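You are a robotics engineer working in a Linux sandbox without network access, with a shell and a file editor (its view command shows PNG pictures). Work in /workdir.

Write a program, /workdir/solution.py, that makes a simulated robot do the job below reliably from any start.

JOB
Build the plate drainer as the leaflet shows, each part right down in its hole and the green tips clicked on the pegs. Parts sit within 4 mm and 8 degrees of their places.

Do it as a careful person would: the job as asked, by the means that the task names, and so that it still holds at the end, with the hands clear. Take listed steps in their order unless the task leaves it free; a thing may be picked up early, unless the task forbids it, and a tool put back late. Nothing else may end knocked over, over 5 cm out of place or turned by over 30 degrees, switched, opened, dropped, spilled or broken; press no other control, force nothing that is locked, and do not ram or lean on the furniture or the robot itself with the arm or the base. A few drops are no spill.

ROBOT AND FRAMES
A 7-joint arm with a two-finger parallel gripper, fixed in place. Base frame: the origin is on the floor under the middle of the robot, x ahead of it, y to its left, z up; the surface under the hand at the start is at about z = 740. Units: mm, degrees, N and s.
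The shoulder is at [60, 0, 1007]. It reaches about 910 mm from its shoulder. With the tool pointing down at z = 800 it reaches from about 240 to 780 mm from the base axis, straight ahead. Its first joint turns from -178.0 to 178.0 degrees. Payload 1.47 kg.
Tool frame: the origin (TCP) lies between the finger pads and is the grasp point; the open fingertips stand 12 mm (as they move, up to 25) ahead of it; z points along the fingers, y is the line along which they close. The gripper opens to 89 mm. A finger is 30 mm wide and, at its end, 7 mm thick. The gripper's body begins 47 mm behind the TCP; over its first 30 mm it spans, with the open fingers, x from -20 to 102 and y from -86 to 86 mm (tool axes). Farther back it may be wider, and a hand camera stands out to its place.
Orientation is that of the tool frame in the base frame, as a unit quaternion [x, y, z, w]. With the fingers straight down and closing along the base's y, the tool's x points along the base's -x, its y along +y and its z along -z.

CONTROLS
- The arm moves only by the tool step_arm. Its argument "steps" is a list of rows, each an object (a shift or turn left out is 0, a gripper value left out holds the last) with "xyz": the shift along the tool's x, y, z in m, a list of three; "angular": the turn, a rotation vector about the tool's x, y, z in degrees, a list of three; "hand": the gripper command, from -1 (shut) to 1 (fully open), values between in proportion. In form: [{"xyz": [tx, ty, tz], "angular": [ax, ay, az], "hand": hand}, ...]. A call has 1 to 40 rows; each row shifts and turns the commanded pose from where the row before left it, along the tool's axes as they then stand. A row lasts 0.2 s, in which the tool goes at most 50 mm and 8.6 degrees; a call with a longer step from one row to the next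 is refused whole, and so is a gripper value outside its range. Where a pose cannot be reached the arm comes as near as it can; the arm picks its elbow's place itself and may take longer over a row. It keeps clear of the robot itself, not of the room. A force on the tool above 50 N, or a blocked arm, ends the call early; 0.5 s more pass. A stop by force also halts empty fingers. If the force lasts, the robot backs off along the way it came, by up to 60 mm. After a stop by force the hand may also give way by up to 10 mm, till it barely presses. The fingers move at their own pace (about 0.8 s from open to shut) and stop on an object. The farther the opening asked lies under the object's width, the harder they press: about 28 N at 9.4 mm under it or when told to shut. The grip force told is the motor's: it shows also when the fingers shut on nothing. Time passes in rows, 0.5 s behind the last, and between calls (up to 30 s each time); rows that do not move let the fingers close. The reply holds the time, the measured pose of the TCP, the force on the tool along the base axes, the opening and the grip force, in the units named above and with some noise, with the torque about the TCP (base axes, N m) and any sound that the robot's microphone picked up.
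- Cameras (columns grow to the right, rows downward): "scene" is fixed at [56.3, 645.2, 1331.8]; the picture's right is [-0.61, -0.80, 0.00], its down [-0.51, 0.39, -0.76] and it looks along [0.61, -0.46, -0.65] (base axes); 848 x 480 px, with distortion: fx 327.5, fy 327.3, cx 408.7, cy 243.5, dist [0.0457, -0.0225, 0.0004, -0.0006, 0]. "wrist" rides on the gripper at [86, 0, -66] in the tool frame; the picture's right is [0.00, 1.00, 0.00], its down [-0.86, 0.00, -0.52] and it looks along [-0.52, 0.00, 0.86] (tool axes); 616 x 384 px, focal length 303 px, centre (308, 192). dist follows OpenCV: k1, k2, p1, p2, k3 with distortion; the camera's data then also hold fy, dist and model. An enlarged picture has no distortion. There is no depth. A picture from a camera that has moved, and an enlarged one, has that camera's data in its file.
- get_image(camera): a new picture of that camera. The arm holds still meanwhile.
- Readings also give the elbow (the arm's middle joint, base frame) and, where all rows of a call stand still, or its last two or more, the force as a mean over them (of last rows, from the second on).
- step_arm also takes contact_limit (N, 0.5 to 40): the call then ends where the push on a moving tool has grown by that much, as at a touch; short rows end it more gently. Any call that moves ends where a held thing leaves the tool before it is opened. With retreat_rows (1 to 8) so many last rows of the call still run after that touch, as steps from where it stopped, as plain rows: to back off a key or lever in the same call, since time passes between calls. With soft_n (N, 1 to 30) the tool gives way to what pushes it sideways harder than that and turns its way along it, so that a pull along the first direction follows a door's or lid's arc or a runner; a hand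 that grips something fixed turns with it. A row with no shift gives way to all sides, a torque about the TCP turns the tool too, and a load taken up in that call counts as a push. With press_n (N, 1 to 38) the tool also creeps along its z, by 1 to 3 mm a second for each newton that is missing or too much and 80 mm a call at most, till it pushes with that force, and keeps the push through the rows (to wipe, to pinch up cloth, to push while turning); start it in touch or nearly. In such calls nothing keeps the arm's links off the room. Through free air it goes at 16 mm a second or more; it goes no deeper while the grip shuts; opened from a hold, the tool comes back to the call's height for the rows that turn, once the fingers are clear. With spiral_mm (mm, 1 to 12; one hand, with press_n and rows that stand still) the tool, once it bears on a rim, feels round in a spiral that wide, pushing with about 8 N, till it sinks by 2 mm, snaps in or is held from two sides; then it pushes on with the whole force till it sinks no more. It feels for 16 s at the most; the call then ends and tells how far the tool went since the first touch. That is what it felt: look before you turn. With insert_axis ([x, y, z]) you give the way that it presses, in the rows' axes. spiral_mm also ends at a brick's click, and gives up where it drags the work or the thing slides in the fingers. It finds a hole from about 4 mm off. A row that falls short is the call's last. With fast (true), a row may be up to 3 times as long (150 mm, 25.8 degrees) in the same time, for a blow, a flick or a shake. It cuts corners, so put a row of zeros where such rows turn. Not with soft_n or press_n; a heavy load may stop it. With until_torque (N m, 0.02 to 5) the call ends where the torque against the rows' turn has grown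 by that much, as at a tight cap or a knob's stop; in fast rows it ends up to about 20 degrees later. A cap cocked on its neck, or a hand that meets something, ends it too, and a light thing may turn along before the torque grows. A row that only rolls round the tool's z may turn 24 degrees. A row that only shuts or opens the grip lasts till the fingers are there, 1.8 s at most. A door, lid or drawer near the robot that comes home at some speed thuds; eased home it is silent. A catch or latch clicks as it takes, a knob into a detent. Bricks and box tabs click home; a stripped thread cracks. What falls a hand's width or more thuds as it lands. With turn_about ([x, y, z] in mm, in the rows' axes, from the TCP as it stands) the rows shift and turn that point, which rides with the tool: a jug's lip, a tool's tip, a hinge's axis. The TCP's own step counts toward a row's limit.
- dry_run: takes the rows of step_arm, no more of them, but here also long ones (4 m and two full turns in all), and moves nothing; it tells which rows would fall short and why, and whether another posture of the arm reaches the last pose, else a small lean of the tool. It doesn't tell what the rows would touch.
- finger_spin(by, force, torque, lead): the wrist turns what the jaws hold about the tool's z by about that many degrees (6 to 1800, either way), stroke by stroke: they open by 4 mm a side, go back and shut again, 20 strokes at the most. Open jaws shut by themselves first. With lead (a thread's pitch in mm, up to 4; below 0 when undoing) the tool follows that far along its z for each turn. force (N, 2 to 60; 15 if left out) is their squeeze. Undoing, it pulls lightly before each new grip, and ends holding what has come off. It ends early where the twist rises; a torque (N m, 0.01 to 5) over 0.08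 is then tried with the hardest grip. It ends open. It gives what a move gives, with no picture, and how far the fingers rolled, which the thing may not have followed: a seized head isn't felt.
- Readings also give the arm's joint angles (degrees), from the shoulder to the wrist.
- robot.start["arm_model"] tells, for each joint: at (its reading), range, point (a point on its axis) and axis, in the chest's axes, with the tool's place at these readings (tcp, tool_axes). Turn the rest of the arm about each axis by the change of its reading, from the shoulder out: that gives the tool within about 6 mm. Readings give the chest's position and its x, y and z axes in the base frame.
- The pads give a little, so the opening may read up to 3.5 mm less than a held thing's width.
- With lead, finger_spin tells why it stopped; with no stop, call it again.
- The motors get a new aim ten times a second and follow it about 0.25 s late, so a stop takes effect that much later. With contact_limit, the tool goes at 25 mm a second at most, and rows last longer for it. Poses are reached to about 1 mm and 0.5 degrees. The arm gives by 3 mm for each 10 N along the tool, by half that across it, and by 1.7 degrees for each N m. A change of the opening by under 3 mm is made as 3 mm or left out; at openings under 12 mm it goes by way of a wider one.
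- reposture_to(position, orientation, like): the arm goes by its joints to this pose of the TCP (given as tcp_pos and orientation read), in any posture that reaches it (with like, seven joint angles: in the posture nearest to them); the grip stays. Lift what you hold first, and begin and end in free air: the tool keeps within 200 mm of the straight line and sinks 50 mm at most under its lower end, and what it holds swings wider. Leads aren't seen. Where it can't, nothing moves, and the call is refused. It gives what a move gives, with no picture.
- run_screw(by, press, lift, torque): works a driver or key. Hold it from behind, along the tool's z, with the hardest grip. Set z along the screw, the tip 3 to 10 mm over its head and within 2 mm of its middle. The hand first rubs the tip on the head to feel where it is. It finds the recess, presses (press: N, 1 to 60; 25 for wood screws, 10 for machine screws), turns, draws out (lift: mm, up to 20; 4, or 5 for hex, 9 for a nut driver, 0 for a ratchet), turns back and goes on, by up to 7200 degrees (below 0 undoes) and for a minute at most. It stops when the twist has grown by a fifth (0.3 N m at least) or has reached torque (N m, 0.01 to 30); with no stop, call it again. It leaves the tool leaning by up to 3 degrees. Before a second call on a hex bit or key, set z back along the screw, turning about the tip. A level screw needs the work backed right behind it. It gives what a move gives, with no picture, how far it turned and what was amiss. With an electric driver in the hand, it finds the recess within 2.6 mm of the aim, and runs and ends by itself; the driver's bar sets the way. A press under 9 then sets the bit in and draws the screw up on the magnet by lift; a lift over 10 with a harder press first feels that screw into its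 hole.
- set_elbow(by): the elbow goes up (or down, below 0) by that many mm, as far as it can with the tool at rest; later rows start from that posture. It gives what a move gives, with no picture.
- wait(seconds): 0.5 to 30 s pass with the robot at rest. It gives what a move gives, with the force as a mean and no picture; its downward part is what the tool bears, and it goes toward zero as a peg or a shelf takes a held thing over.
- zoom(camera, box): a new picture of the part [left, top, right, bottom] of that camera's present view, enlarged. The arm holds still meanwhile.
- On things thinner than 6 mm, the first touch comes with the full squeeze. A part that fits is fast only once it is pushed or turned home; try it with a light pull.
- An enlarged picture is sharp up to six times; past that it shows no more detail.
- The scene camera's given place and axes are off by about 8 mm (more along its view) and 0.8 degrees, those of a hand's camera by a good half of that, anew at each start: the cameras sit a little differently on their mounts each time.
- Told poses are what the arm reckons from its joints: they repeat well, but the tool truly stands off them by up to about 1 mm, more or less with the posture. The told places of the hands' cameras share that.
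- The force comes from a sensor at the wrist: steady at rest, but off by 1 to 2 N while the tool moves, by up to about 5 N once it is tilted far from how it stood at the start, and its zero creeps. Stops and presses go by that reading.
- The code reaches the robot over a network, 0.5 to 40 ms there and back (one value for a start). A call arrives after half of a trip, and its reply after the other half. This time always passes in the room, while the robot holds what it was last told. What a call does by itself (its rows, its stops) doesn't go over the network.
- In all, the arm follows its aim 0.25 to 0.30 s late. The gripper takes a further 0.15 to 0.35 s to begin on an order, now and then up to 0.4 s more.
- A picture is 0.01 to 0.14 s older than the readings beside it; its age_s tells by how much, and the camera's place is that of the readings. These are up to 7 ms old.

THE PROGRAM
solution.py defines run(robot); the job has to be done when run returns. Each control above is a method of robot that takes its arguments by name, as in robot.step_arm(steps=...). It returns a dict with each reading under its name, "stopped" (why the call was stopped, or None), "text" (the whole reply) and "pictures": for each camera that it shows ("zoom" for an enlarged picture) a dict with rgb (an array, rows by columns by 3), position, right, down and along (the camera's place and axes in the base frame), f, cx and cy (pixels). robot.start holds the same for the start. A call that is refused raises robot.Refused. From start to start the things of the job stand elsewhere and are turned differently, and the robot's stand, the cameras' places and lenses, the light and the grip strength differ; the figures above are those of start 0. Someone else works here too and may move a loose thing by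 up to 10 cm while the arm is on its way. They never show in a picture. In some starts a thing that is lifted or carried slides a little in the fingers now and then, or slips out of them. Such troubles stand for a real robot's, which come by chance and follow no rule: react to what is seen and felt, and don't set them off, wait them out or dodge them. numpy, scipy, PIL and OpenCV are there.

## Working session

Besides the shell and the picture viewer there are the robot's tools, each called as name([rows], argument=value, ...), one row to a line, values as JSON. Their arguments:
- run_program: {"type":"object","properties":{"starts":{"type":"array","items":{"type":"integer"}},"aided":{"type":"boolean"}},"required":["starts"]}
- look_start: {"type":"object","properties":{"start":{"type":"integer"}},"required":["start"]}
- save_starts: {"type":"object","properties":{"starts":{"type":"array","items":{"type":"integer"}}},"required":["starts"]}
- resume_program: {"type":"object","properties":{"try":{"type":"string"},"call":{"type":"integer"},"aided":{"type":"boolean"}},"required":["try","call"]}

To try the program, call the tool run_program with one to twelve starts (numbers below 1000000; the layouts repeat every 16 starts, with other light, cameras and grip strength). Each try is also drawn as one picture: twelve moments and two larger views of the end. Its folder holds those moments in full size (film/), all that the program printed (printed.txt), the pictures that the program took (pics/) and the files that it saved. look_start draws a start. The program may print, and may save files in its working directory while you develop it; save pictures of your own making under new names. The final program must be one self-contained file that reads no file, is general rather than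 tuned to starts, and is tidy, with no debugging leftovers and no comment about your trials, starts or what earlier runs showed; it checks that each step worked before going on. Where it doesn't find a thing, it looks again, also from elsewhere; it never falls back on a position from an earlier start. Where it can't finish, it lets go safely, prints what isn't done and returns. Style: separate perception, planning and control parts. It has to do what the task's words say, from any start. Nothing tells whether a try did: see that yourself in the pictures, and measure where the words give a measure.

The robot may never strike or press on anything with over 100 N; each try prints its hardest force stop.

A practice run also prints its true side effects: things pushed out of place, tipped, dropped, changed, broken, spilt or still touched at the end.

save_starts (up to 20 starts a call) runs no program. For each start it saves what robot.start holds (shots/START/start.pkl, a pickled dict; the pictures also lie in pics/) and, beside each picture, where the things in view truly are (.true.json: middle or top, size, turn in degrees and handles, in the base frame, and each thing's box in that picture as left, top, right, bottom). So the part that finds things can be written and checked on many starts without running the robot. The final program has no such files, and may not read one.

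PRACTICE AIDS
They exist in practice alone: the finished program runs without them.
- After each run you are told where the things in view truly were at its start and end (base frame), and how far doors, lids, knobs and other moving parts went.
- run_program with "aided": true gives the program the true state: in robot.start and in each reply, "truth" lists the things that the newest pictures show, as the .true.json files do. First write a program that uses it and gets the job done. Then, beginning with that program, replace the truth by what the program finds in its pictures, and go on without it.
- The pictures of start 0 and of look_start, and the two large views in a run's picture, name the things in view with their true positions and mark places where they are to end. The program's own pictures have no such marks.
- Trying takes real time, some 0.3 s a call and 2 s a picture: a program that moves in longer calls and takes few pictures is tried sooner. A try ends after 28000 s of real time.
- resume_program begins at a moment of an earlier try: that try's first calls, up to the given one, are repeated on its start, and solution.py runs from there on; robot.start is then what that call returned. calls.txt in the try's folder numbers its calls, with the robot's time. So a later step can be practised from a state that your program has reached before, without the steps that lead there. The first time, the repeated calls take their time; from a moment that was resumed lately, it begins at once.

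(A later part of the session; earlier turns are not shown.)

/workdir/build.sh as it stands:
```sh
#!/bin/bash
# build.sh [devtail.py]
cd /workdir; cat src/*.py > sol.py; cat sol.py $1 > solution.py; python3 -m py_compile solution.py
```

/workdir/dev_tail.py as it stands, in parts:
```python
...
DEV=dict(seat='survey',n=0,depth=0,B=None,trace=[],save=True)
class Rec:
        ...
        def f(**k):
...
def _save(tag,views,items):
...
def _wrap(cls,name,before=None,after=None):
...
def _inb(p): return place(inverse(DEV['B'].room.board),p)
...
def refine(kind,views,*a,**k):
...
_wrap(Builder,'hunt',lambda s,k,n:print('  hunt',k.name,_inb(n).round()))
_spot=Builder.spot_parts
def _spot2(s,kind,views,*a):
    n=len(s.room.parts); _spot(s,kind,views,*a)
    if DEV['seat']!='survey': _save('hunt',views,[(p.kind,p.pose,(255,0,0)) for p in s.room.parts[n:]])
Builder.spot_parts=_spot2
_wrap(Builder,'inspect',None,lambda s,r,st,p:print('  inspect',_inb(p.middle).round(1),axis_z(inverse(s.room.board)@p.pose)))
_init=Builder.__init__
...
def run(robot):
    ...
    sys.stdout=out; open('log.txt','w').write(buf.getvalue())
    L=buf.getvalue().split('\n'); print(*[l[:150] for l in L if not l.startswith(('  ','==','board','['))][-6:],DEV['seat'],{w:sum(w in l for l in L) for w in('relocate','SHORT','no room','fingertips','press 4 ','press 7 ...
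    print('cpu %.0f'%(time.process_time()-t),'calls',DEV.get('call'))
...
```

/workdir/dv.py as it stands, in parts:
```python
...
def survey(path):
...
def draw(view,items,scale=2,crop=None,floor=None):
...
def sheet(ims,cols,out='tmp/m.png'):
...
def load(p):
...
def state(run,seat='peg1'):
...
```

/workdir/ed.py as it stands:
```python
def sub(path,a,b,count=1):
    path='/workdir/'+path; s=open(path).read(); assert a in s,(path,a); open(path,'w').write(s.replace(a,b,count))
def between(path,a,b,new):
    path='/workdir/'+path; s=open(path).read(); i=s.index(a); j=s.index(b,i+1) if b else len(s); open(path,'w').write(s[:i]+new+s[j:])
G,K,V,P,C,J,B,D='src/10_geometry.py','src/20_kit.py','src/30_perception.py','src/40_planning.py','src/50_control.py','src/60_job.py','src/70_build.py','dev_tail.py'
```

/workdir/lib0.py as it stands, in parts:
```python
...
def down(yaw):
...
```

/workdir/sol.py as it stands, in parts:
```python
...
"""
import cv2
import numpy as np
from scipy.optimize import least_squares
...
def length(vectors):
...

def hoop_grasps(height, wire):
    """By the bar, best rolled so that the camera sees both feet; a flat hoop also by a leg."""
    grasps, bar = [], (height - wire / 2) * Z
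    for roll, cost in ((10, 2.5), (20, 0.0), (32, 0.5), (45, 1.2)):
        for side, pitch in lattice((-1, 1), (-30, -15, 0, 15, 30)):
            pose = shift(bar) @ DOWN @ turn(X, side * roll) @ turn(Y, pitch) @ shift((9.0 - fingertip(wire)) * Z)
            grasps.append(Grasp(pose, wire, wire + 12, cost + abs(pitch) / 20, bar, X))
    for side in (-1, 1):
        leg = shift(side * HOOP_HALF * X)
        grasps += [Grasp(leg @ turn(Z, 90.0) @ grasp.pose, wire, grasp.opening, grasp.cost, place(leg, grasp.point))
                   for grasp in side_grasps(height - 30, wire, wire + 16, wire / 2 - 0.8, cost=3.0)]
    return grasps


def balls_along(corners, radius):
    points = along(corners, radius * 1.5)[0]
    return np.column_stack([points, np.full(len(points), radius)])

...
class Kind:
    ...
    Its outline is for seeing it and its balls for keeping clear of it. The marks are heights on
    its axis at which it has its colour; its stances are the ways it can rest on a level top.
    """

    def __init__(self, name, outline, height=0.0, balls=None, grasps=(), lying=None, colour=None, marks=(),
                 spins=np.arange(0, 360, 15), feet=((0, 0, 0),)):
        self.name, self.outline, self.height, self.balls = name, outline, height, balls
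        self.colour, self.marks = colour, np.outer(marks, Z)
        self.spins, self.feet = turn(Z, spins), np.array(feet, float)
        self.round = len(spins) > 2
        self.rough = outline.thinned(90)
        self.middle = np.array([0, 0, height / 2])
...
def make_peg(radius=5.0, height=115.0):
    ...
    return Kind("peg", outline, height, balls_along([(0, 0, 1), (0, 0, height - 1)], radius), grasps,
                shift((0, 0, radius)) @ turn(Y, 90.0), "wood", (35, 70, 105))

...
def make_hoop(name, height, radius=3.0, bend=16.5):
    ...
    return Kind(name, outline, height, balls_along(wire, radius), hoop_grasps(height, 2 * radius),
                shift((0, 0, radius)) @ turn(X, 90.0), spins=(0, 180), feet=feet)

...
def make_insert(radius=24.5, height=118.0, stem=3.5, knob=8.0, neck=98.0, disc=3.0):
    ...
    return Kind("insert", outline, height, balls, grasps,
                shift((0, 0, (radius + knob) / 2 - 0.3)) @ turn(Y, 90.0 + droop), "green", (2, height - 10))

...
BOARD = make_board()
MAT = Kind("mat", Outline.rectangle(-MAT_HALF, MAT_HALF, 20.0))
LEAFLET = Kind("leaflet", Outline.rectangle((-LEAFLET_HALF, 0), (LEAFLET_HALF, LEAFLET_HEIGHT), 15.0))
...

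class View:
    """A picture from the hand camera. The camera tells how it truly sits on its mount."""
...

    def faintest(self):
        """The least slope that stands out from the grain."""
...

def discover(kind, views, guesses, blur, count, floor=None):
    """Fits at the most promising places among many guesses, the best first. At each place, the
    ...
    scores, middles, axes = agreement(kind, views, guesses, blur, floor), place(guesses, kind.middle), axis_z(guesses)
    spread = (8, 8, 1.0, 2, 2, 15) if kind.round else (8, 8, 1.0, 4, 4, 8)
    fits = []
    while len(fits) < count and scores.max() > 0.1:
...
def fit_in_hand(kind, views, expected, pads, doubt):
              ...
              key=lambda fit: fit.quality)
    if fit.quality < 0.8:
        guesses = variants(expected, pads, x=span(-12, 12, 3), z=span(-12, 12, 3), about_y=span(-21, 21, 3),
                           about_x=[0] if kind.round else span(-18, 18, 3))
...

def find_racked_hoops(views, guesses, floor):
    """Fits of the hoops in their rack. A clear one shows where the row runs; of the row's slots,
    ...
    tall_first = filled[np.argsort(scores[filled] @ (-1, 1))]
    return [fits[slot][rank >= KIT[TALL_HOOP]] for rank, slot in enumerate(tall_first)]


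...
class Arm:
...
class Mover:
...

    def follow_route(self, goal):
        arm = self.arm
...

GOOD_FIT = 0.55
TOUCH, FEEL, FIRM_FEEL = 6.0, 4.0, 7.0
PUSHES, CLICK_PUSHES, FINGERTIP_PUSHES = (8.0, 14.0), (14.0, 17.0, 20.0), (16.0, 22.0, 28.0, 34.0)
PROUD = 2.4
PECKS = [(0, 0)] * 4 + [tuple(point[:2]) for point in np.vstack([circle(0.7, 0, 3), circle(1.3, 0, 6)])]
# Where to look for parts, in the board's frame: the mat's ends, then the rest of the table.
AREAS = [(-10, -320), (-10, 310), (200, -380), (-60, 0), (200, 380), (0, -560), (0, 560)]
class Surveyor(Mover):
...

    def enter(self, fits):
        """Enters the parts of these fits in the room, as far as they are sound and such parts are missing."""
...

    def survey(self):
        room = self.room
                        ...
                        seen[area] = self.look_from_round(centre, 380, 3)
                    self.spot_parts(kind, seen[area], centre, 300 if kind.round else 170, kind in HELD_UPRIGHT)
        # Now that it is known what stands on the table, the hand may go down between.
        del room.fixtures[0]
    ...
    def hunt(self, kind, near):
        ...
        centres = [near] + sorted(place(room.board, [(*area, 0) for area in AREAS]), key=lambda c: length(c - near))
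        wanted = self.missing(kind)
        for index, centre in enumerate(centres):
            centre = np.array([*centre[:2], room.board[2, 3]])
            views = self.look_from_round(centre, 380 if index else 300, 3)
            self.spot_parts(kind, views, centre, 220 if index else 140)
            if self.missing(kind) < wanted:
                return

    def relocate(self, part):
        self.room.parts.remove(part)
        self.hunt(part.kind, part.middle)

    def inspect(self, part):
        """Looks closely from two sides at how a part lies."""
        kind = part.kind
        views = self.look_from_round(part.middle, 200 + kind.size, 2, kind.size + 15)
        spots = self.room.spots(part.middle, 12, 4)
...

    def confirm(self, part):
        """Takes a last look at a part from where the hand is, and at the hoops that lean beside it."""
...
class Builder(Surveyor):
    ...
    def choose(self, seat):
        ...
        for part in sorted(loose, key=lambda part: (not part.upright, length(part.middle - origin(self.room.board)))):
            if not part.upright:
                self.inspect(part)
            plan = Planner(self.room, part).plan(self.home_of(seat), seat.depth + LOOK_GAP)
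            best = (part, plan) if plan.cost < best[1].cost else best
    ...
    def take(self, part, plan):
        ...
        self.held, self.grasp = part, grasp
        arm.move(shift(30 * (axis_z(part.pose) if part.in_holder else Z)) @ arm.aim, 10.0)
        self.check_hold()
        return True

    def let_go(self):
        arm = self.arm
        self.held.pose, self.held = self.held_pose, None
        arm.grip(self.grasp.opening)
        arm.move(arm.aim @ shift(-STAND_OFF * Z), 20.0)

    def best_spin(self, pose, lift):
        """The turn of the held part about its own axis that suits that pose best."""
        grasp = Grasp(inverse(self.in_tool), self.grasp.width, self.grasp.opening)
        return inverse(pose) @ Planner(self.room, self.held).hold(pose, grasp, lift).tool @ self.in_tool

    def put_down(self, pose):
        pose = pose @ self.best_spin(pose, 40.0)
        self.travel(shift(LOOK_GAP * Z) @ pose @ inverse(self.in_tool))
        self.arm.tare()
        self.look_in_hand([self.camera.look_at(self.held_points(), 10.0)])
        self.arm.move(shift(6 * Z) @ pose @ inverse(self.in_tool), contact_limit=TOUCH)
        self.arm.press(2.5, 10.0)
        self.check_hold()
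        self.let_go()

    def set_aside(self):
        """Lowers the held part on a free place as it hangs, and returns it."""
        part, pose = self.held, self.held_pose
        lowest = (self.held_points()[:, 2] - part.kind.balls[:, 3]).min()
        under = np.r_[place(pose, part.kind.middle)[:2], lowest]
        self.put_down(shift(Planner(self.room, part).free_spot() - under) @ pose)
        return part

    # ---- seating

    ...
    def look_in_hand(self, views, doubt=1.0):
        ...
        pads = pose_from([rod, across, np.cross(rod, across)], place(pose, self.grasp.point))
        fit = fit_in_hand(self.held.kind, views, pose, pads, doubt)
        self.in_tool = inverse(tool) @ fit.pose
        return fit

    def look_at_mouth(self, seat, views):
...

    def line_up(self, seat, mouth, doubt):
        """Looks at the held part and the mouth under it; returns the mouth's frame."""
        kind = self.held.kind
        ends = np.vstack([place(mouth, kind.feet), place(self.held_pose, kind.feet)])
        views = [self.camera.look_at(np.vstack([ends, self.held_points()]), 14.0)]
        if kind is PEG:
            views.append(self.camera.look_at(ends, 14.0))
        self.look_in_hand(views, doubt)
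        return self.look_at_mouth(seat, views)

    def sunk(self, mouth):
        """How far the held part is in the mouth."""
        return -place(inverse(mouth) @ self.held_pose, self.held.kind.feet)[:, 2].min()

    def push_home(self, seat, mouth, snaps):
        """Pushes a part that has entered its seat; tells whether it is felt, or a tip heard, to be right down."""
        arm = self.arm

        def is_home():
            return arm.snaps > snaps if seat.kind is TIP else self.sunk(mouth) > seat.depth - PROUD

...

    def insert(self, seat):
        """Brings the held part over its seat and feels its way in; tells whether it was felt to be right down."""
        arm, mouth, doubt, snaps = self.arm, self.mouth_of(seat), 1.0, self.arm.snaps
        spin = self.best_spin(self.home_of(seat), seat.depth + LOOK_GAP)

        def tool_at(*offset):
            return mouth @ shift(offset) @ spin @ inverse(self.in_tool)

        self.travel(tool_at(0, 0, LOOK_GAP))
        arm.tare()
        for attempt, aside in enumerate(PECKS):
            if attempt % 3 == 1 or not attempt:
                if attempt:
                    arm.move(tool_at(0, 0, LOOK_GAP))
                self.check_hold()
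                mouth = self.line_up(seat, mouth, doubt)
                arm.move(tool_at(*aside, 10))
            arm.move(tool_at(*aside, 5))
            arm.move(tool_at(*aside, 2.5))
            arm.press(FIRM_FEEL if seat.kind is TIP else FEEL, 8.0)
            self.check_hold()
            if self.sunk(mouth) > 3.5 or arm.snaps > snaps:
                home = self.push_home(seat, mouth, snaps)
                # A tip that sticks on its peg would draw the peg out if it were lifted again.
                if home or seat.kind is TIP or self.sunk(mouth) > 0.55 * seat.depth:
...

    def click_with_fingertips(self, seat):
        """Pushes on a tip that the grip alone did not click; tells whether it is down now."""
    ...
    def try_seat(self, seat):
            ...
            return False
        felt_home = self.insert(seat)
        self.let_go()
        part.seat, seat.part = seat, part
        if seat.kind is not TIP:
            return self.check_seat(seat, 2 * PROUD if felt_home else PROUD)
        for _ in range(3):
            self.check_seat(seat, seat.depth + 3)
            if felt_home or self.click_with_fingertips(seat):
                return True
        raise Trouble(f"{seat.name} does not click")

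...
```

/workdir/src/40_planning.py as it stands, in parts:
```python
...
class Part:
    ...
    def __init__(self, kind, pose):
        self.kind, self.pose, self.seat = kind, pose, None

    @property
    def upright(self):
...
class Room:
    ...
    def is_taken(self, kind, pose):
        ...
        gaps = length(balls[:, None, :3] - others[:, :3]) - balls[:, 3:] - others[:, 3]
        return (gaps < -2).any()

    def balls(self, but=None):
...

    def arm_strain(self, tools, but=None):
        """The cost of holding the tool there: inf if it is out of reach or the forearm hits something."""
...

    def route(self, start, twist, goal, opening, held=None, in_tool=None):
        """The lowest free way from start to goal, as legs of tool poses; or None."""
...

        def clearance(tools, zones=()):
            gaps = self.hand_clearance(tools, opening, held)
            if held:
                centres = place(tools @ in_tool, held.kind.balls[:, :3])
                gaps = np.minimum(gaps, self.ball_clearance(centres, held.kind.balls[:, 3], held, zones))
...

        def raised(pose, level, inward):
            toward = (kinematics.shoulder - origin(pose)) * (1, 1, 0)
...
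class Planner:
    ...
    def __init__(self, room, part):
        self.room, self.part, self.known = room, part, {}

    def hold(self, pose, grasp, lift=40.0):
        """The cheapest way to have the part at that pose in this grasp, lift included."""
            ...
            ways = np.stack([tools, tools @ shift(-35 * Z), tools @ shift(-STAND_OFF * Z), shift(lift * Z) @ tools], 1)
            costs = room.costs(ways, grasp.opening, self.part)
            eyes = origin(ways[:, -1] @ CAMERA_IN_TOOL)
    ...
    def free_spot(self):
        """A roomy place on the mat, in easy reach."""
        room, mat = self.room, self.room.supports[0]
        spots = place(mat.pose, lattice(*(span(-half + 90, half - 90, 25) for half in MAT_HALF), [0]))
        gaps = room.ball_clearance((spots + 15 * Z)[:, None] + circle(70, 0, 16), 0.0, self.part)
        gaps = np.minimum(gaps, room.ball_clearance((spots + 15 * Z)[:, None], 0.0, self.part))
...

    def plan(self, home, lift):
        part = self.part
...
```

```bash
cd /workdir && cat runs/019_start15/log.txt | grep -v "^==" | cut -c1-200;  R=runs/019_start15; python3 mont.py tmp/m.png 2 0.5 $R/*hunt0.jpg $R/*pick0.jpg $R/*seat0.jpg $R/*check0.jpg
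```

```text
  relocate low hoop [-10. 371.  11.]
  hunt low hoop [-10. 371.  11.]
  -> low hoop [-67. 514. -33.] 89 missing 0
  inspect [-67.2 514.1 -33. ] [ 0.67 -0.74 -0.01]
  plan 8.4 lean 30 twist -101 grasp 47 stop None cpu 5.3
  confirm q 0.79 moved [-0.63  0.5   0.21] tilt 89.3
  inhand q 0.88 foot [0.47 0.86 0.53] rot [-0.11 -0.61 -0.14] w 6.1
  mouth q 0.69 [ 0.84  1.18 -0.19] tilt 0.0
  press 4 #29 from [[-0.1, 0.1, 3.0], [-0.1, -0.0, 3.1]] to [[0.1, 0.8, -7.0], [0.1, 0.6, -6.9]] F [2.3, 0.7, 1.6] dt 4.3
  press 8 #33 from [[0.1, 0.8, -7.0], [0.1, 0.6, -6.9]] to [[0.5, 0.4, -19.5], [0.5, 0.2, -19.8]] F [2.0, 0.3, 9.1] dt 10.4
  check q 0.93 off [ 1.24 -0.2   0.  ] tilt 0.3
  check q 0.93 off [ 1.22 -0.22  0.13] tilt 0.4
```

View /workdir/tmp/m.png

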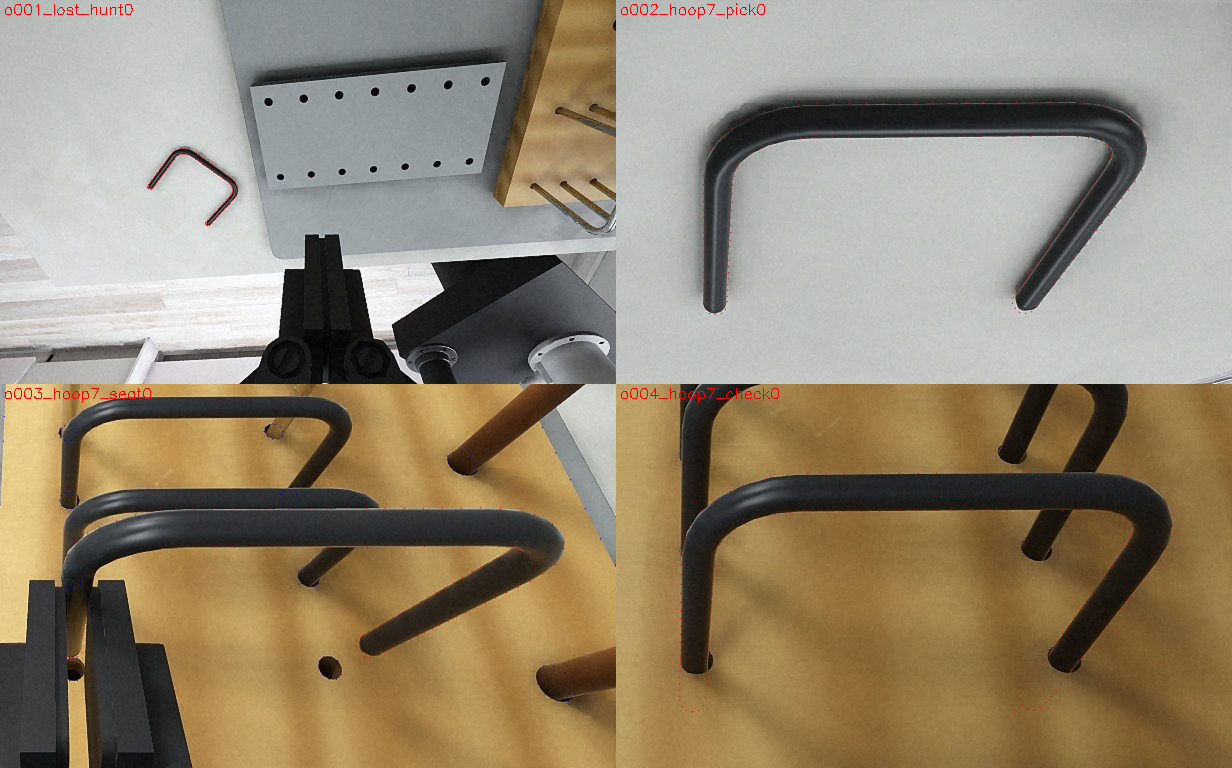

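```bash
cd /workdir && python3 - <<'E'
from ed import *
# ---- kit
sub(K,'''    its axis at which it has its colour; its stances are the ways it can rest on a level top.
    """

    def __init__(self, name, outline, height=0.0, balls=None, grasps=(), lying=None, colour=None, marks=(),
                 spins=np.arange(0, 360, 15), feet=((0, 0, 0),)):
''','''    its axis at which it has its colour; its stances are the ways it can rest on a level top. Its
    shank holds points along a straight stretch of it, which runs along z.
    """

    def __init__(self, name, outline, height=0.0, balls=None, grasps=(), lying=None, colour=None, marks=(),
                 spins=np.arange(0, 360, 15), feet=((0, 0, 0),), shank=()):
''')
sub(K,'''        self.round = len(spins) > 2
''','''        self.round, self.shank = len(spins) > 2, np.reshape(shank, (-1, 3))
''')
sub(K,'''"wood", (35, 70, 105))''','''"wood", (35, 70, 105),
                shank=lattice([0], [0], span(15, height / 2, 5)))''')
sub(K,'''spins=(0, 180), feet=feet)''','''spins=(0, 180), feet=feet,
                shank=lattice([HOOP_HALF], [0], span(10, height - 28, 6)))''')
sub(K,'''"green", (2, height - 10))''','''"green", (2, height - 10),
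                shank=lattice([0], [0], span(20, neck - 10, 6)))''')
sub(K,'''MAT = Kind(''','''SHANK = Kind("shank", Outline.rod([(0, 0, -15), (0, 0, 15)], 3.0, 3.0))
MAT = Kind(''')
between(K,'def hoop_grasps','def balls_along','''def hoop_grasps(height, wire):
    """By the bar, best rolled so that the camera sees both feet; else by a leg, which for a flat hoop has
    to do with the very ends of the fingers."""
    grasps, bar = [], (height - wire / 2) * Z
    for roll, cost in ((10, 2.5), (20, 0.0), (32, 0.5), (45, 1.2), (60, 5.0), (90, 7.0), (120, 7.0), (150, 7.0)):
        for side, pitch in lattice((-1, 1), (-30, -15, 0, 15, 30) if roll < 50 else (-25, 0, 25)):
            pose = shift(bar) @ DOWN @ turn(X, side * roll) @ turn(Y, pitch) @ shift((9.0 - fingertip(wire)) * Z)
            grasps.append(Grasp(pose, wire, wire + 12, cost + abs(pitch) / 20, bar, X))
    for level, depth, cost in ((height - 30, wire / 2 - 0.8, 3.0), (height - 35, 8.0, 2.5), (16, 8.0, 5.0)):
        for side in (-1, 1):
            leg = shift(side * HOOP_HALF * X)
            grasps += [Grasp(leg @ turn(Z, 90.0) @ grasp.pose, wire, grasp.opening, grasp.cost, place(leg, grasp.point))
                       for grasp in side_grasps(level, wire, wire + 14, depth, cost)]
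    return grasps


''')
# ---- perception
sub(V,'''    def faintest(self):''','''    def straight_edges(self):
        """The rays through the two ends of each straight edge."""
        def make():
            found = cv2.createLineSegmentDetector().detect(self.rgb.mean(-1).astype(np.uint8))[0]
            ends = np.zeros((0, 2, 2)) if found is None else found.reshape(-1, 2, 2)
            return self.rays(ends[(length(ends[:, 1] - ends[:, 0]) > 12) & self.sample(self.clear(), ends.mean(1))])
        return self.keep("straight", make)

    def faintest(self):''')
sub(V,'''def discover(kind, views, guesses, blur, count, floor=None):''','''def shanks_between(first, second):
    """Frames on the short straight lines that the edges in two pictures could be; z runs along them."""
    eyes, rays = [origin(view.pose) for view in (first, second)], [first.straight_edges(), second.straight_edges()]
    planes = [unit(np.cross(ends[:, 0], ends[:, 1])) for ends in rays]
    pairs = np.nonzero(abs(planes[0] @ planes[1].T) < 0.99)
    rays, planes = ([values[index] for values, index in zip(both, pairs)] for both in (rays, planes))
    direction = unit(np.cross(*planes))
    ends = [eye + ray * ((plane @ (other - eye))[:, None] / (1e-9 + (ray * plane[:, None]).sum(-1)))[..., None]
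            for eye, other, ray, plane in zip(eyes, eyes[::-1], rays, planes[::-1])]
    marks = np.sort((np.array(ends) * direction[:, None]).sum(-1))
    low, high = marks[..., 0].max(0), marks[..., 1].min(0)
    middles = ends[0][:, 0] + direction * ((low + high) / 2 - (ends[0][:, 0] * direction).sum(-1))[:, None]
    sound = (high - low > 12) & (np.ptp(marks, axis=(0, 2)) < 130)
    return shift(middles[sound]) @ turn(swing(Z, direction[sound]))


def askew_poses(kind, views, shanks):
    """The ways in which the part could have its shank on the likeliest of these lines."""
    scores, chosen = agreement(SHANK, views, shanks, 2.0), []
    while len(chosen) < 40 and scores.max() > 0.25:
        chosen.append(shanks[scores.argmax()])
        local = place(inverse(chosen[-1]), origin(shanks))
        scores = scores * ((length(local[:, :2]) > 5) | (abs(local[:, 2]) > 40))
    rolls = turn(Z, [0] if kind.round else np.arange(0, 360, 8))
    ways = np.concatenate([rolls, rolls @ DOWN])[:, None] @ shift(-kind.shank)
    return (np.reshape(chosen, (-1, 1, 1, 4, 4)) @ ways).reshape(-1, 4, 4)


def discover(kind, views, guesses, blur, count, floor=None, askew=False):''')
sub(V,'''    spread = (8, 8, 1.0, 2, 2, 15) if kind.round else (8, 8, 1.0, 4, 4, 8)
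''','''    spread = (8, 8, 8, 10, 10, 10) if askew else (8, 8, 1.0, 2, 2, 15) if kind.round else (8, 8, 1.0, 4, 4, 8)
''')
between(V,'    if fit.quality < 0.8:\n','def find_racked_hoops','''    for doubtful, way, swung, blur in ((0.8, 3, 21, 2.5), (0.6, 4, 60, 4.0)):
        if fit.quality < doubtful:
            slides, swings = np.arange(-4, 5) * way, np.linspace(-swung, swung, 15 if swung < 30 else 21)
            guesses = variants(expected, pads, slides, [0], slides, [0] if kind.round else swings, swings)
            slid = best_fit(kind, views, guesses, blur, (4, 0.8, 4, *(turns * (1, 2, 1))), frame=pads)
            fit = slid if slid.quality > fit.quality + 0.1 else fit
    return fit


''')
sub(V,'''    return [fits[slot][rank >= KIT[TALL_HOOP]] for rank, slot in enumerate(tall_first)]
''','''    if scores[filled].max(1).mean() < GOOD_FIT:
        return []
    return [fits[slot][rank >= KIT[TALL_HOOP]] for rank, slot in enumerate(tall_first)]
''')
sub(J,'GOOD_FIT = 0.55\n','')
sub(V,'''class View:''','''GOOD_FIT = 0.55


class View:''')
# ---- planning
sub(P,'''        self.kind, self.pose, self.seat = kind, pose, None
''','''        self.kind, self.pose, self.seat = kind, pose, None
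        self.seen_closely = False
''')
sub(P,'''        return (gaps < -2).any()
''','''        return (gaps < -4).any() or (gaps < 3).any(1).mean() > 0.5

    def is_open(self, points):
        """Which points lie clear of all that is known, and no higher over it than a part can reach."""
        heights = points[..., 2] - self.level_at(points)
        open_ = (heights > -3) & (heights < 130)
        balls = self.balls()
        open_[open_] = (length(points[open_][:, None] - balls[:, :3]) > balls[:, 3] + 3).all(1)
        return open_
''')
between(P,'    def plan(self, home, lift):',None,'''    def over_free_spot(self, pose):
        """The pose shifted to rest with its lowest point on a free spot."""
        kind = self.part.kind
        lowest = (place(pose, kind.balls[:, :3])[:, 2] - kind.balls[:, 3]).min()
        return shift(self.free_spot() - (*place(pose, kind.middle)[:2], lowest)) @ pose

    def plan(self, home, lift):
        part, kind = self.part, self.part.kind
        if kind is PEG and not part.upright:
            end_for_end = part.pose @ shift(kind.height * Z) @ DOWN
            part.pose = min((part.pose, end_for_end), key=lambda pose: self.carry(pose, home, lift).cost)
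        best = self.carry(part.pose, home, lift)
        if best.cost > AWKWARD:
            spot = shift(self.free_spot())
            # Fingers that reach under a thin part have to let go of it a little above the mat.
            flat = shift((0, 0, 0 if kind.round else 9)) @ spot @ turn(Z, np.arange(0, 360, 45)) @ kind.lying
            for stopover in [spot @ kind.standing] * (kind.round and kind is not PEG) + list(flat):
                cost = self.carry(self.over_free_spot(stopover), home, lift).cost
                if cost < best.cost - AWKWARD / 2:
                    first = self.carry(part.pose, stopover)
                    if cost + first.cost < best.cost:
                        best, first.stopover = first, stopover
                        best.cost += cost
        if best.grasp is None:
            # Wherever it topples from a free spot, it will be easier to take than here.
            stopover = self.over_free_spot(part.pose)
            best = self.carry(part.pose, stopover)
            best.stopover, best.cost = stopover, best.cost + 5 * AWKWARD
        return best


''')
sub(P,'''        self.room, self.part, self.known = room, part, {}
''','''        self.room, self.part, self.known = room, part, {}
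        self.spot = None
''')
sub(P,'''        room, mat = self.room, self.room.supports[0]
        spots = place(mat.pose, lattice(*(span(-half + 90, half - 90, 25) for half in MAT_HALF), [0]))
''','''        room, mat = self.room, self.room.supports[0]
        spots = place(mat.pose, lattice(*(span(-half + 90, half - 90, 25) for half in MAT_HALF), [0]))
''')
sub(P,'''        self.spot = None
''','')
# ---- job
between(J,'    def enter(self, fits):','    def survey(self):','''    def is_new(self, fit, least=GOOD_FIT):
        return fit.quality > least and fit.views >= 2 and not self.room.is_taken(fit.kind, fit.pose)

    def spot_parts(self, kind, views, centre, radius, step, in_holder=False):
        """Fits of a kind that stand or lie round the centre, the best first."""
        room = self.room
        spots = room.spots(centre, radius, step * (2 if kind is POT else 1))
        square = heading(room.board[:3, 0]) + np.array([0, 90])
        guesses = resting_poses(kind, views, spots, kind.standing, [0] if kind.round else square)
        floor = room.table_level + MAT_THICKNESS + HOLDER_HEIGHT if in_holder else None
        if in_holder and not kind.round:
            return find_racked_hoops(views, guesses, floor)
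        if not in_holder:
            guesses = np.r_[guesses, resting_poses(kind, views, spots, kind.lying, np.arange(0, 360, 15))]
            guesses = guesses[room.is_open(place(guesses, kind.middle))]
        return discover(kind, views, guesses, step / (1 if kind is POT else 2), 2 * self.missing(kind) + 2, floor)

    def spot_askew(self, kind, views, centre, radius):
        """Fits of a kind that lie any way at all round the centre, as after a fall."""
        if not len(kind.shank) or len(views) < 2:
            return []
        shanks = np.concatenate([shanks_between(*pair) for pair in combinations(views, 2)])
        shanks = shanks[length((origin(shanks) - centre)[:, :2]) < radius + 40]
        shanks = shanks[self.room.is_open(origin(shanks))]
        guesses = askew_poses(kind, views, shanks) if len(shanks) else shanks
        points = place(guesses, kind.balls[::4, :3])
        guesses = guesses[(points[..., 2] > self.room.level_at(points) - 8).all(1)]
        return discover(kind, views, guesses, 3.5, 5, askew=True)

''')
sub(J,'''                    self.spot_parts(kind, seen[area], centre, 300 if kind.round else 170, kind in HELD_UPRIGHT)
''','''                    radius = 300 if kind.round else 170
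                    for fit in self.spot_parts(kind, seen[area], centre, radius, 6.0, kind in HELD_UPRIGHT):
                        if self.missing(fit.kind) and (self.is_new(fit) or not kind.round):
                            room.parts.append(Part(fit.kind, fit.pose))
''')
between(J,'        wanted = self.missing(kind)','    def relocate','''        for index, centre in enumerate(centres):
            centre, radius = np.array([*centre[:2], room.board[2, 3]]), 220 if index else 170
            views = self.look_from_round(centre, 380 if index else 320, 3)
            fits = self.spot_parts(kind, views, centre, radius, 6.0) + self.spot_askew(kind, views, centre, radius)
            fits = sorted((fit for fit in fits if self.is_new(fit, GOOD_FIT - 0.1)), key=lambda fit: -fit.quality)
            tried = []
            for fit in fits:
                part = Part(kind, fit.pose)
                if len(tried) < 3 and all(length(part.middle - middle) > 15 for middle in tried):
                    tried.append(part.middle)
                    if self.inspect(part, views):
                        room.parts.append(part)
                        return

''')
between(J,'    def inspect(self, part):','    def confirm','''    def inspect(self, part, earlier=()):
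        """Looks closely from two sides at how a part lies; False if it isn't there."""
        kind = part.kind
        views = self.look_from_round(part.middle, 220 + kind.size, 2, kind.size + 20)
        fits = self.spot_parts(kind, views, part.middle, 12, 4.0)
        askew = best_fit(kind, views + list(earlier), part.pose[None], 2.5, (5, 5, 5, 8, 8, 8))
        askew = refine(kind, views, askew.pose, (1, 1, 1, 2, 2, 2))
        fit = fits[0] if fits and fits[0].quality > askew.quality - 0.05 else askew
        part.pose, part.seen_closely = fit.pose, True
        return fit.quality > GOOD_FIT and fit.views > 0

''')
sub(G,'import cv2\n','from itertools import combinations\n\nimport cv2\n')
# ---- build
sub(B,'''            if not part.upright:
                self.inspect(part)
''','''            if not (part.upright or part.seen_closely or self.inspect(part)):
                raise Lost(part)
''')
sub(B,'''        self.held.pose, self.held = self.held_pose, None
''','''        self.held.pose, self.held.seen_closely, self.held = self.held_pose, False, None
''')
between(B,'    def set_aside','    # ---- seating','''    def set_aside(self):
        """Lowers the held part on a free spot as it hangs, and returns it."""
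        part = self.held
        self.put_down(Planner(self.room, part).over_free_spot(self.held_pose))
        return part

''')
sub(J,"            guesses = guesses[room.is_open(place(guesses, kind.middle))]\n","")
# ---- dev
sub(D,'''_spot=Builder.spot_parts
def _spot2(s,kind,views,*a):
    n=len(s.room.parts); _spot(s,kind,views,*a)
    if DEV['seat']!='survey': _save('hunt',views,[(p.kind,p.pose,(255,0,0)) for p in s.room.parts[n:]])
Builder.spot_parts=_spot2
''','''def _fl(fits): return [(round(float(f.quality),2),*_inb(place(f.pose,f.kind.middle)).round().astype(int).tolist(),round(angle_between(axis_z(f.pose),Z)),'' if DEV['B'].is_new(f,0) else 'X') for f in fits[:3]]
def _spotted(s,r,st,kind,views,*a): DEV['flat']=r; DEV['views']=views
_wrap(Builder,'spot_parts',None,_spotted)
def _askew(s,r,st,kind,views,centre,radius):
    print('    flat',_fl(DEV['flat']),'askew',_fl(r)); DEV['prior']=(centre,radius,[(p.kind.name,p.pose) for p in s.room.parts],kind.name)
    _save('hunt',views,[(f.kind,f.pose,c) for fs,c in((DEV['flat'],(255,0,0)),(r,(0,0,255))) for f in [f for f in fs if s.is_new(f,0.45)][:1]])
_wrap(Builder,'spot_askew',None,_askew)
''')
sub(D,'''_wrap(Builder,'inspect',None,lambda s,r,st,p:print('  inspect',_inb(p.middle).round(1),axis_z(inverse(s.room.board)@p.pose)))''','''def _insp(s,r,st,p,*a):
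    print('  inspect',r,'flat',_fl(DEV['flat'][:1]),'askew',_fl([DEV['last'][0]]),axis_z(inverse(s.room.board)@p.pose)); _save('inspect',DEV['views'],[(p.kind,p.pose,(255,0,0))])
_wrap(Builder,'inspect',None,_insp)''')
sub(D,"'snap','reposture')","'snap','DROP','FAILED','left the')")
E
./build.sh dev_tail.py; cat > t20.py <<'E'
from dv import *
R,cam,seats,d=state('018_start3','hoop1')
h=load('runs/018_start3/o029_hoop1_hunt.pkl')
part=min([p for p in R.parts if p.kind is TALL_HOOP],key=lambda p:length(p.middle-origin(R.board))); R.parts.remove(part)
S=Surveyor.__new__(Surveyor); S.room=R
c=place(R.board,(-40,144,0)); t=time.time()
fits=S.spot_askew(TALL_HOOP,h['vs'],c,170); print(time.time()-t)
print([(round(f.quality,2),place(inverse(R.board),place(f.pose,f.kind.middle)).round(),S.is_new(f)) for f in fits])
sheet([draw(v,[(TALL_HOOP,fits[0].pose,(255,0,0))],2,(c,250)) for v in h['vs']],3)
part.pose=fits[0].pose; R.parts.append(part); t=time.time()
home=shift(place(R.board,(*HOOP_SEATS[0],-18.5)))@turn(Z,heading(R.board[:3,0]))
p=Planner(R,part).plan(home,42.5); print(p.cost,p.stopover,time.time()-t,len(TALL_HOOP.grasps),len(LOW_HOOP.grasps)); print(p.grasp.pose)
E
python3 t20.py
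```

```text
2.789968729019165
[(np.float64(0.64), array([-36., 165.,  27.]), True), (np.float64(0.63), array([-36., 165.,  27.]), True), (np.float64(0.48), array([-105.,   75.,   12.]), np.False_), (np.float64(0.45), array([-140.,   60.,   15.]), np.False_), (np.float64(0.38), array([43., 77., 36.]), np.False_)]
13.006956059006093 [[  1.     0.     0.   556.21]
 [  0.     0.    -1.   178.27]
 [  0.     1.     0.   762.13]
 [  0.     0.     0.     1.  ]] 8.226855516433716 154 156
[[ -0.    -1.    -0.   -40.  ]
 [ -0.26   0.    -0.97  26.17]
 [  0.97  -0.    -0.26  73.88]
 [  0.     0.     0.     1.  ]]
```

View /workdir/tmp/m.png

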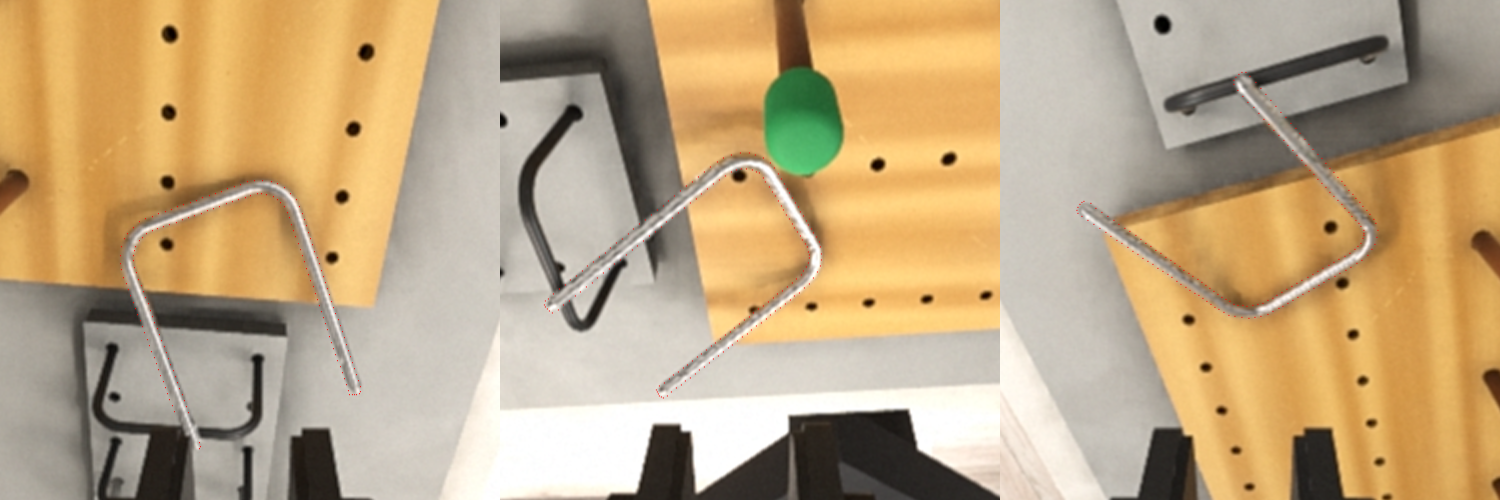

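```bash
cd /workdir && python3 - <<'E'
from ed import *
sub(P,'''    def arm_strain(self, tools, but=None):''','''    def clearance(self, tools, opening, held, in_tool, zones=()):
        """The least gap between the hand, with the part that it may hold, and everything else."""
        gaps = self.hand_clearance(tools, opening, held)
        if held:
            centres = place(tools @ in_tool, held.kind.balls[:, :3])
            gaps = np.minimum(gaps, self.ball_clearance(centres, held.kind.balls[:, 3], held, zones))
        return gaps

    def arm_strain(self, tools, but=None):''')
between(P,'''        def clearance(tools, zones=()):''','''        def raised(''','''        def clearance(tools, zones=()):
            return self.clearance(tools, opening, held, in_tool, zones)

''')
sub(P,'''    def route(self, start''','''    def way_out(self, tool, opening, held, in_tool):
        """The shift that draws a part out of its holder, or from among what it lies in, so that it can be lifted."""
        if held.in_holder:
            return 30 * axis_z(held.pose)

        def freedom(way):
            path = np.vstack([span(0.1, 1, 0.07)[:, None] * way, way + np.outer(span(6, 90, 6), Z)])
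            return min(0.5, self.clearance(shift(path) @ tool, opening, held, in_tool).min()) - length(way[:2]) / 100

        if freedom(30 * Z) > 0:
            return 30 * Z
        directions = np.vstack([circle(1, 1.5, 8), circle(1, 0.4, 12), np.outer((1, -1), axis_z(held.pose))])
        return max([30 * Z] + [reach * way for way in unit(directions) for reach in (25, 50, 90) if way[2] > -0.1],
                   key=freedom)

    def route(self, start''')
sub(P,'''    def hold(self, pose, grasp, lift=40.0):''','''    def hold(self, pose, grasp, lift=40.0, least=0.8):''')
sub(P,'''room.costs(ways, grasp.opening, self.part)''','''room.costs(ways, grasp.opening, self.part, least)''')
sub(C,'''    def follow_route(self, goal):''','''    def carry(self, goal, step=45.0, **options):
        """A short straight move with a part in the fingers."""
        self.arm.move(goal, step, **options)
        self.check_hold()

    def follow_route(self, goal):''')
sub(B,'''        arm.move(shift(30 * (axis_z(part.pose) if part.in_holder else Z)) @ arm.aim, 10.0)
        self.check_hold()
''','''        self.carry(shift(self.room.way_out(arm.aim, grasp.width, part, self.in_tool)) @ arm.aim, 10.0)
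''')
between(B,'    def best_spin','    def set_aside','''    def best_spin(self, pose, lift):
        """The turn of the held part about its own axis that suits that pose best, or None if none does."""
        grasp = Grasp(inverse(self.in_tool), self.grasp.width, self.grasp.opening)
        plan = Planner(self.room, self.held).hold(pose, grasp, lift, least=-3.0)
        return inverse(pose) @ plan.tool @ self.in_tool if np.isfinite(plan.cost) else None

    def put_down(self, pose):
        spin = self.best_spin(pose, 40.0)
        pose = pose if spin is None else pose @ spin
        self.travel(shift(LOOK_GAP * Z) @ pose @ inverse(self.in_tool))
        self.arm.tare()
        self.look_in_hand([self.camera.look_at(self.held_points(), 10.0)])
        self.carry(shift(6 * Z) @ pose @ inverse(self.in_tool), contact_limit=TOUCH)
        self.arm.press(2.5, 20.0)
        self.check_hold()
        self.let_go()

''')
sub(B,'''        fit = fit_in_hand(self.held.kind, views, pose, pads, doubt)
''','''        fit = fit_in_hand(self.held.kind, views, pose, pads, doubt)
        if fit.quality < GOOD_FIT + 0.05:
            fit = fit_in_hand(self.held.kind, views + [self.camera.look()], pose, pads, doubt)
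''')
between(B,'    def line_up(self','    def sunk','''    def line_up(self, seat, mouth, doubt):
        """Holds the part over the mouth and looks at both, anew if the part has slid far in the fingers.
        Returns the mouth's frame and the part's turn in it."""
        kind = self.held.kind
        for _ in range(3):
            spin = self.best_spin(self.home_of(seat), seat.depth + LOOK_GAP)
            if spin is None:
                raise Lost(self.set_aside())
            self.travel(mouth @ shift(LOOK_GAP * Z) @ spin @ inverse(self.in_tool))
            expected = self.held_points()
            ends = np.vstack([place(mouth, kind.feet), place(self.held_pose, kind.feet)])
            views = [self.camera.look_at(np.vstack([ends, expected]), 14.0)]
            if kind is PEG:
                views.append(self.camera.look_at(ends, 14.0))
            self.look_in_hand(views, doubt)
            if length(self.held_points() - expected).max() < 8:
                break
        return self.look_at_mouth(seat, views), spin

''')
between(B,'    def insert(self, seat):','    def click_with_fingertips','''    def insert(self, seat):
        """Brings the held part over its seat and feels its way in; tells whether it was felt to be right down."""
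        arm, mouth, doubt, snaps = self.arm, self.mouth_of(seat), 1.0, self.arm.snaps
        for asides in PECKS:
            mouth, spin = self.line_up(seat, mouth, doubt)
            arm.tare()
            for aside in asides:
                for height in (10, 5, 2.5):
                    self.carry(mouth @ shift((*aside, height)) @ spin @ inverse(self.in_tool))
                arm.press(FIRM_FEEL if seat.kind is TIP else FEEL, 8.0)
                self.check_hold()
                if self.sunk(mouth) > 3.5 or arm.snaps > snaps:
                    home = self.push_home(seat, mouth, snaps)
                    # A tip that sticks on its peg would draw the peg out if it were lifted again.
                    least = 0.0 if seat.kind is TIP else 0.55 * seat.depth
                    if arm.snaps > snaps or least < self.sunk(mouth) < seat.depth + 8:
                        return home
                if seat.host is None and self.sunk(mouth) < 6:
                    # It stands on the board, which tells how far it sticks out of the fingers.
                    self.in_tool, doubt = inverse(arm.pose) @ shift(self.sunk(mouth) * Z) @ self.held_pose, 0.3
                self.carry(shift((10 + max(0.0, self.sunk(mouth))) * Z) @ arm.pose)
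        raise Lost(self.set_aside())

''')
sub(J,'''PECKS = [(0, 0)] * 4 + [tuple(point[:2]) for point in np.vstack([circle(0.7, 0, 3), circle(1.3, 0, 6)])]
''','''# How far to the side of a mouth a part is tried; before each group of tries there is a new look.
PECKS = [[(0, 0)], [(0, 0)] * 2] + [points[:, :2] for points in (circle(0.7, 0, 3), circle(1.3, 0, 3), -circle(1.3, 0, 3))]
''')
sub(B,'''        felt_home = self.insert(seat)
        self.let_go()
''','''        try:
            felt_home = self.insert(seat)
            self.let_go()
        except Lost:
            # If it has slipped out right over its seat, it may have dropped in.
            if length((part.middle - origin(self.home_of(seat)))[:2]) > 8:
                raise
            felt_home = False
            self.arm.move(self.arm.aim @ shift(-STAND_OFF * Z), 20.0)
''')
E
python3 mkdev.py drops=all keep=3 p=0.5
```

```text
(no output)
```

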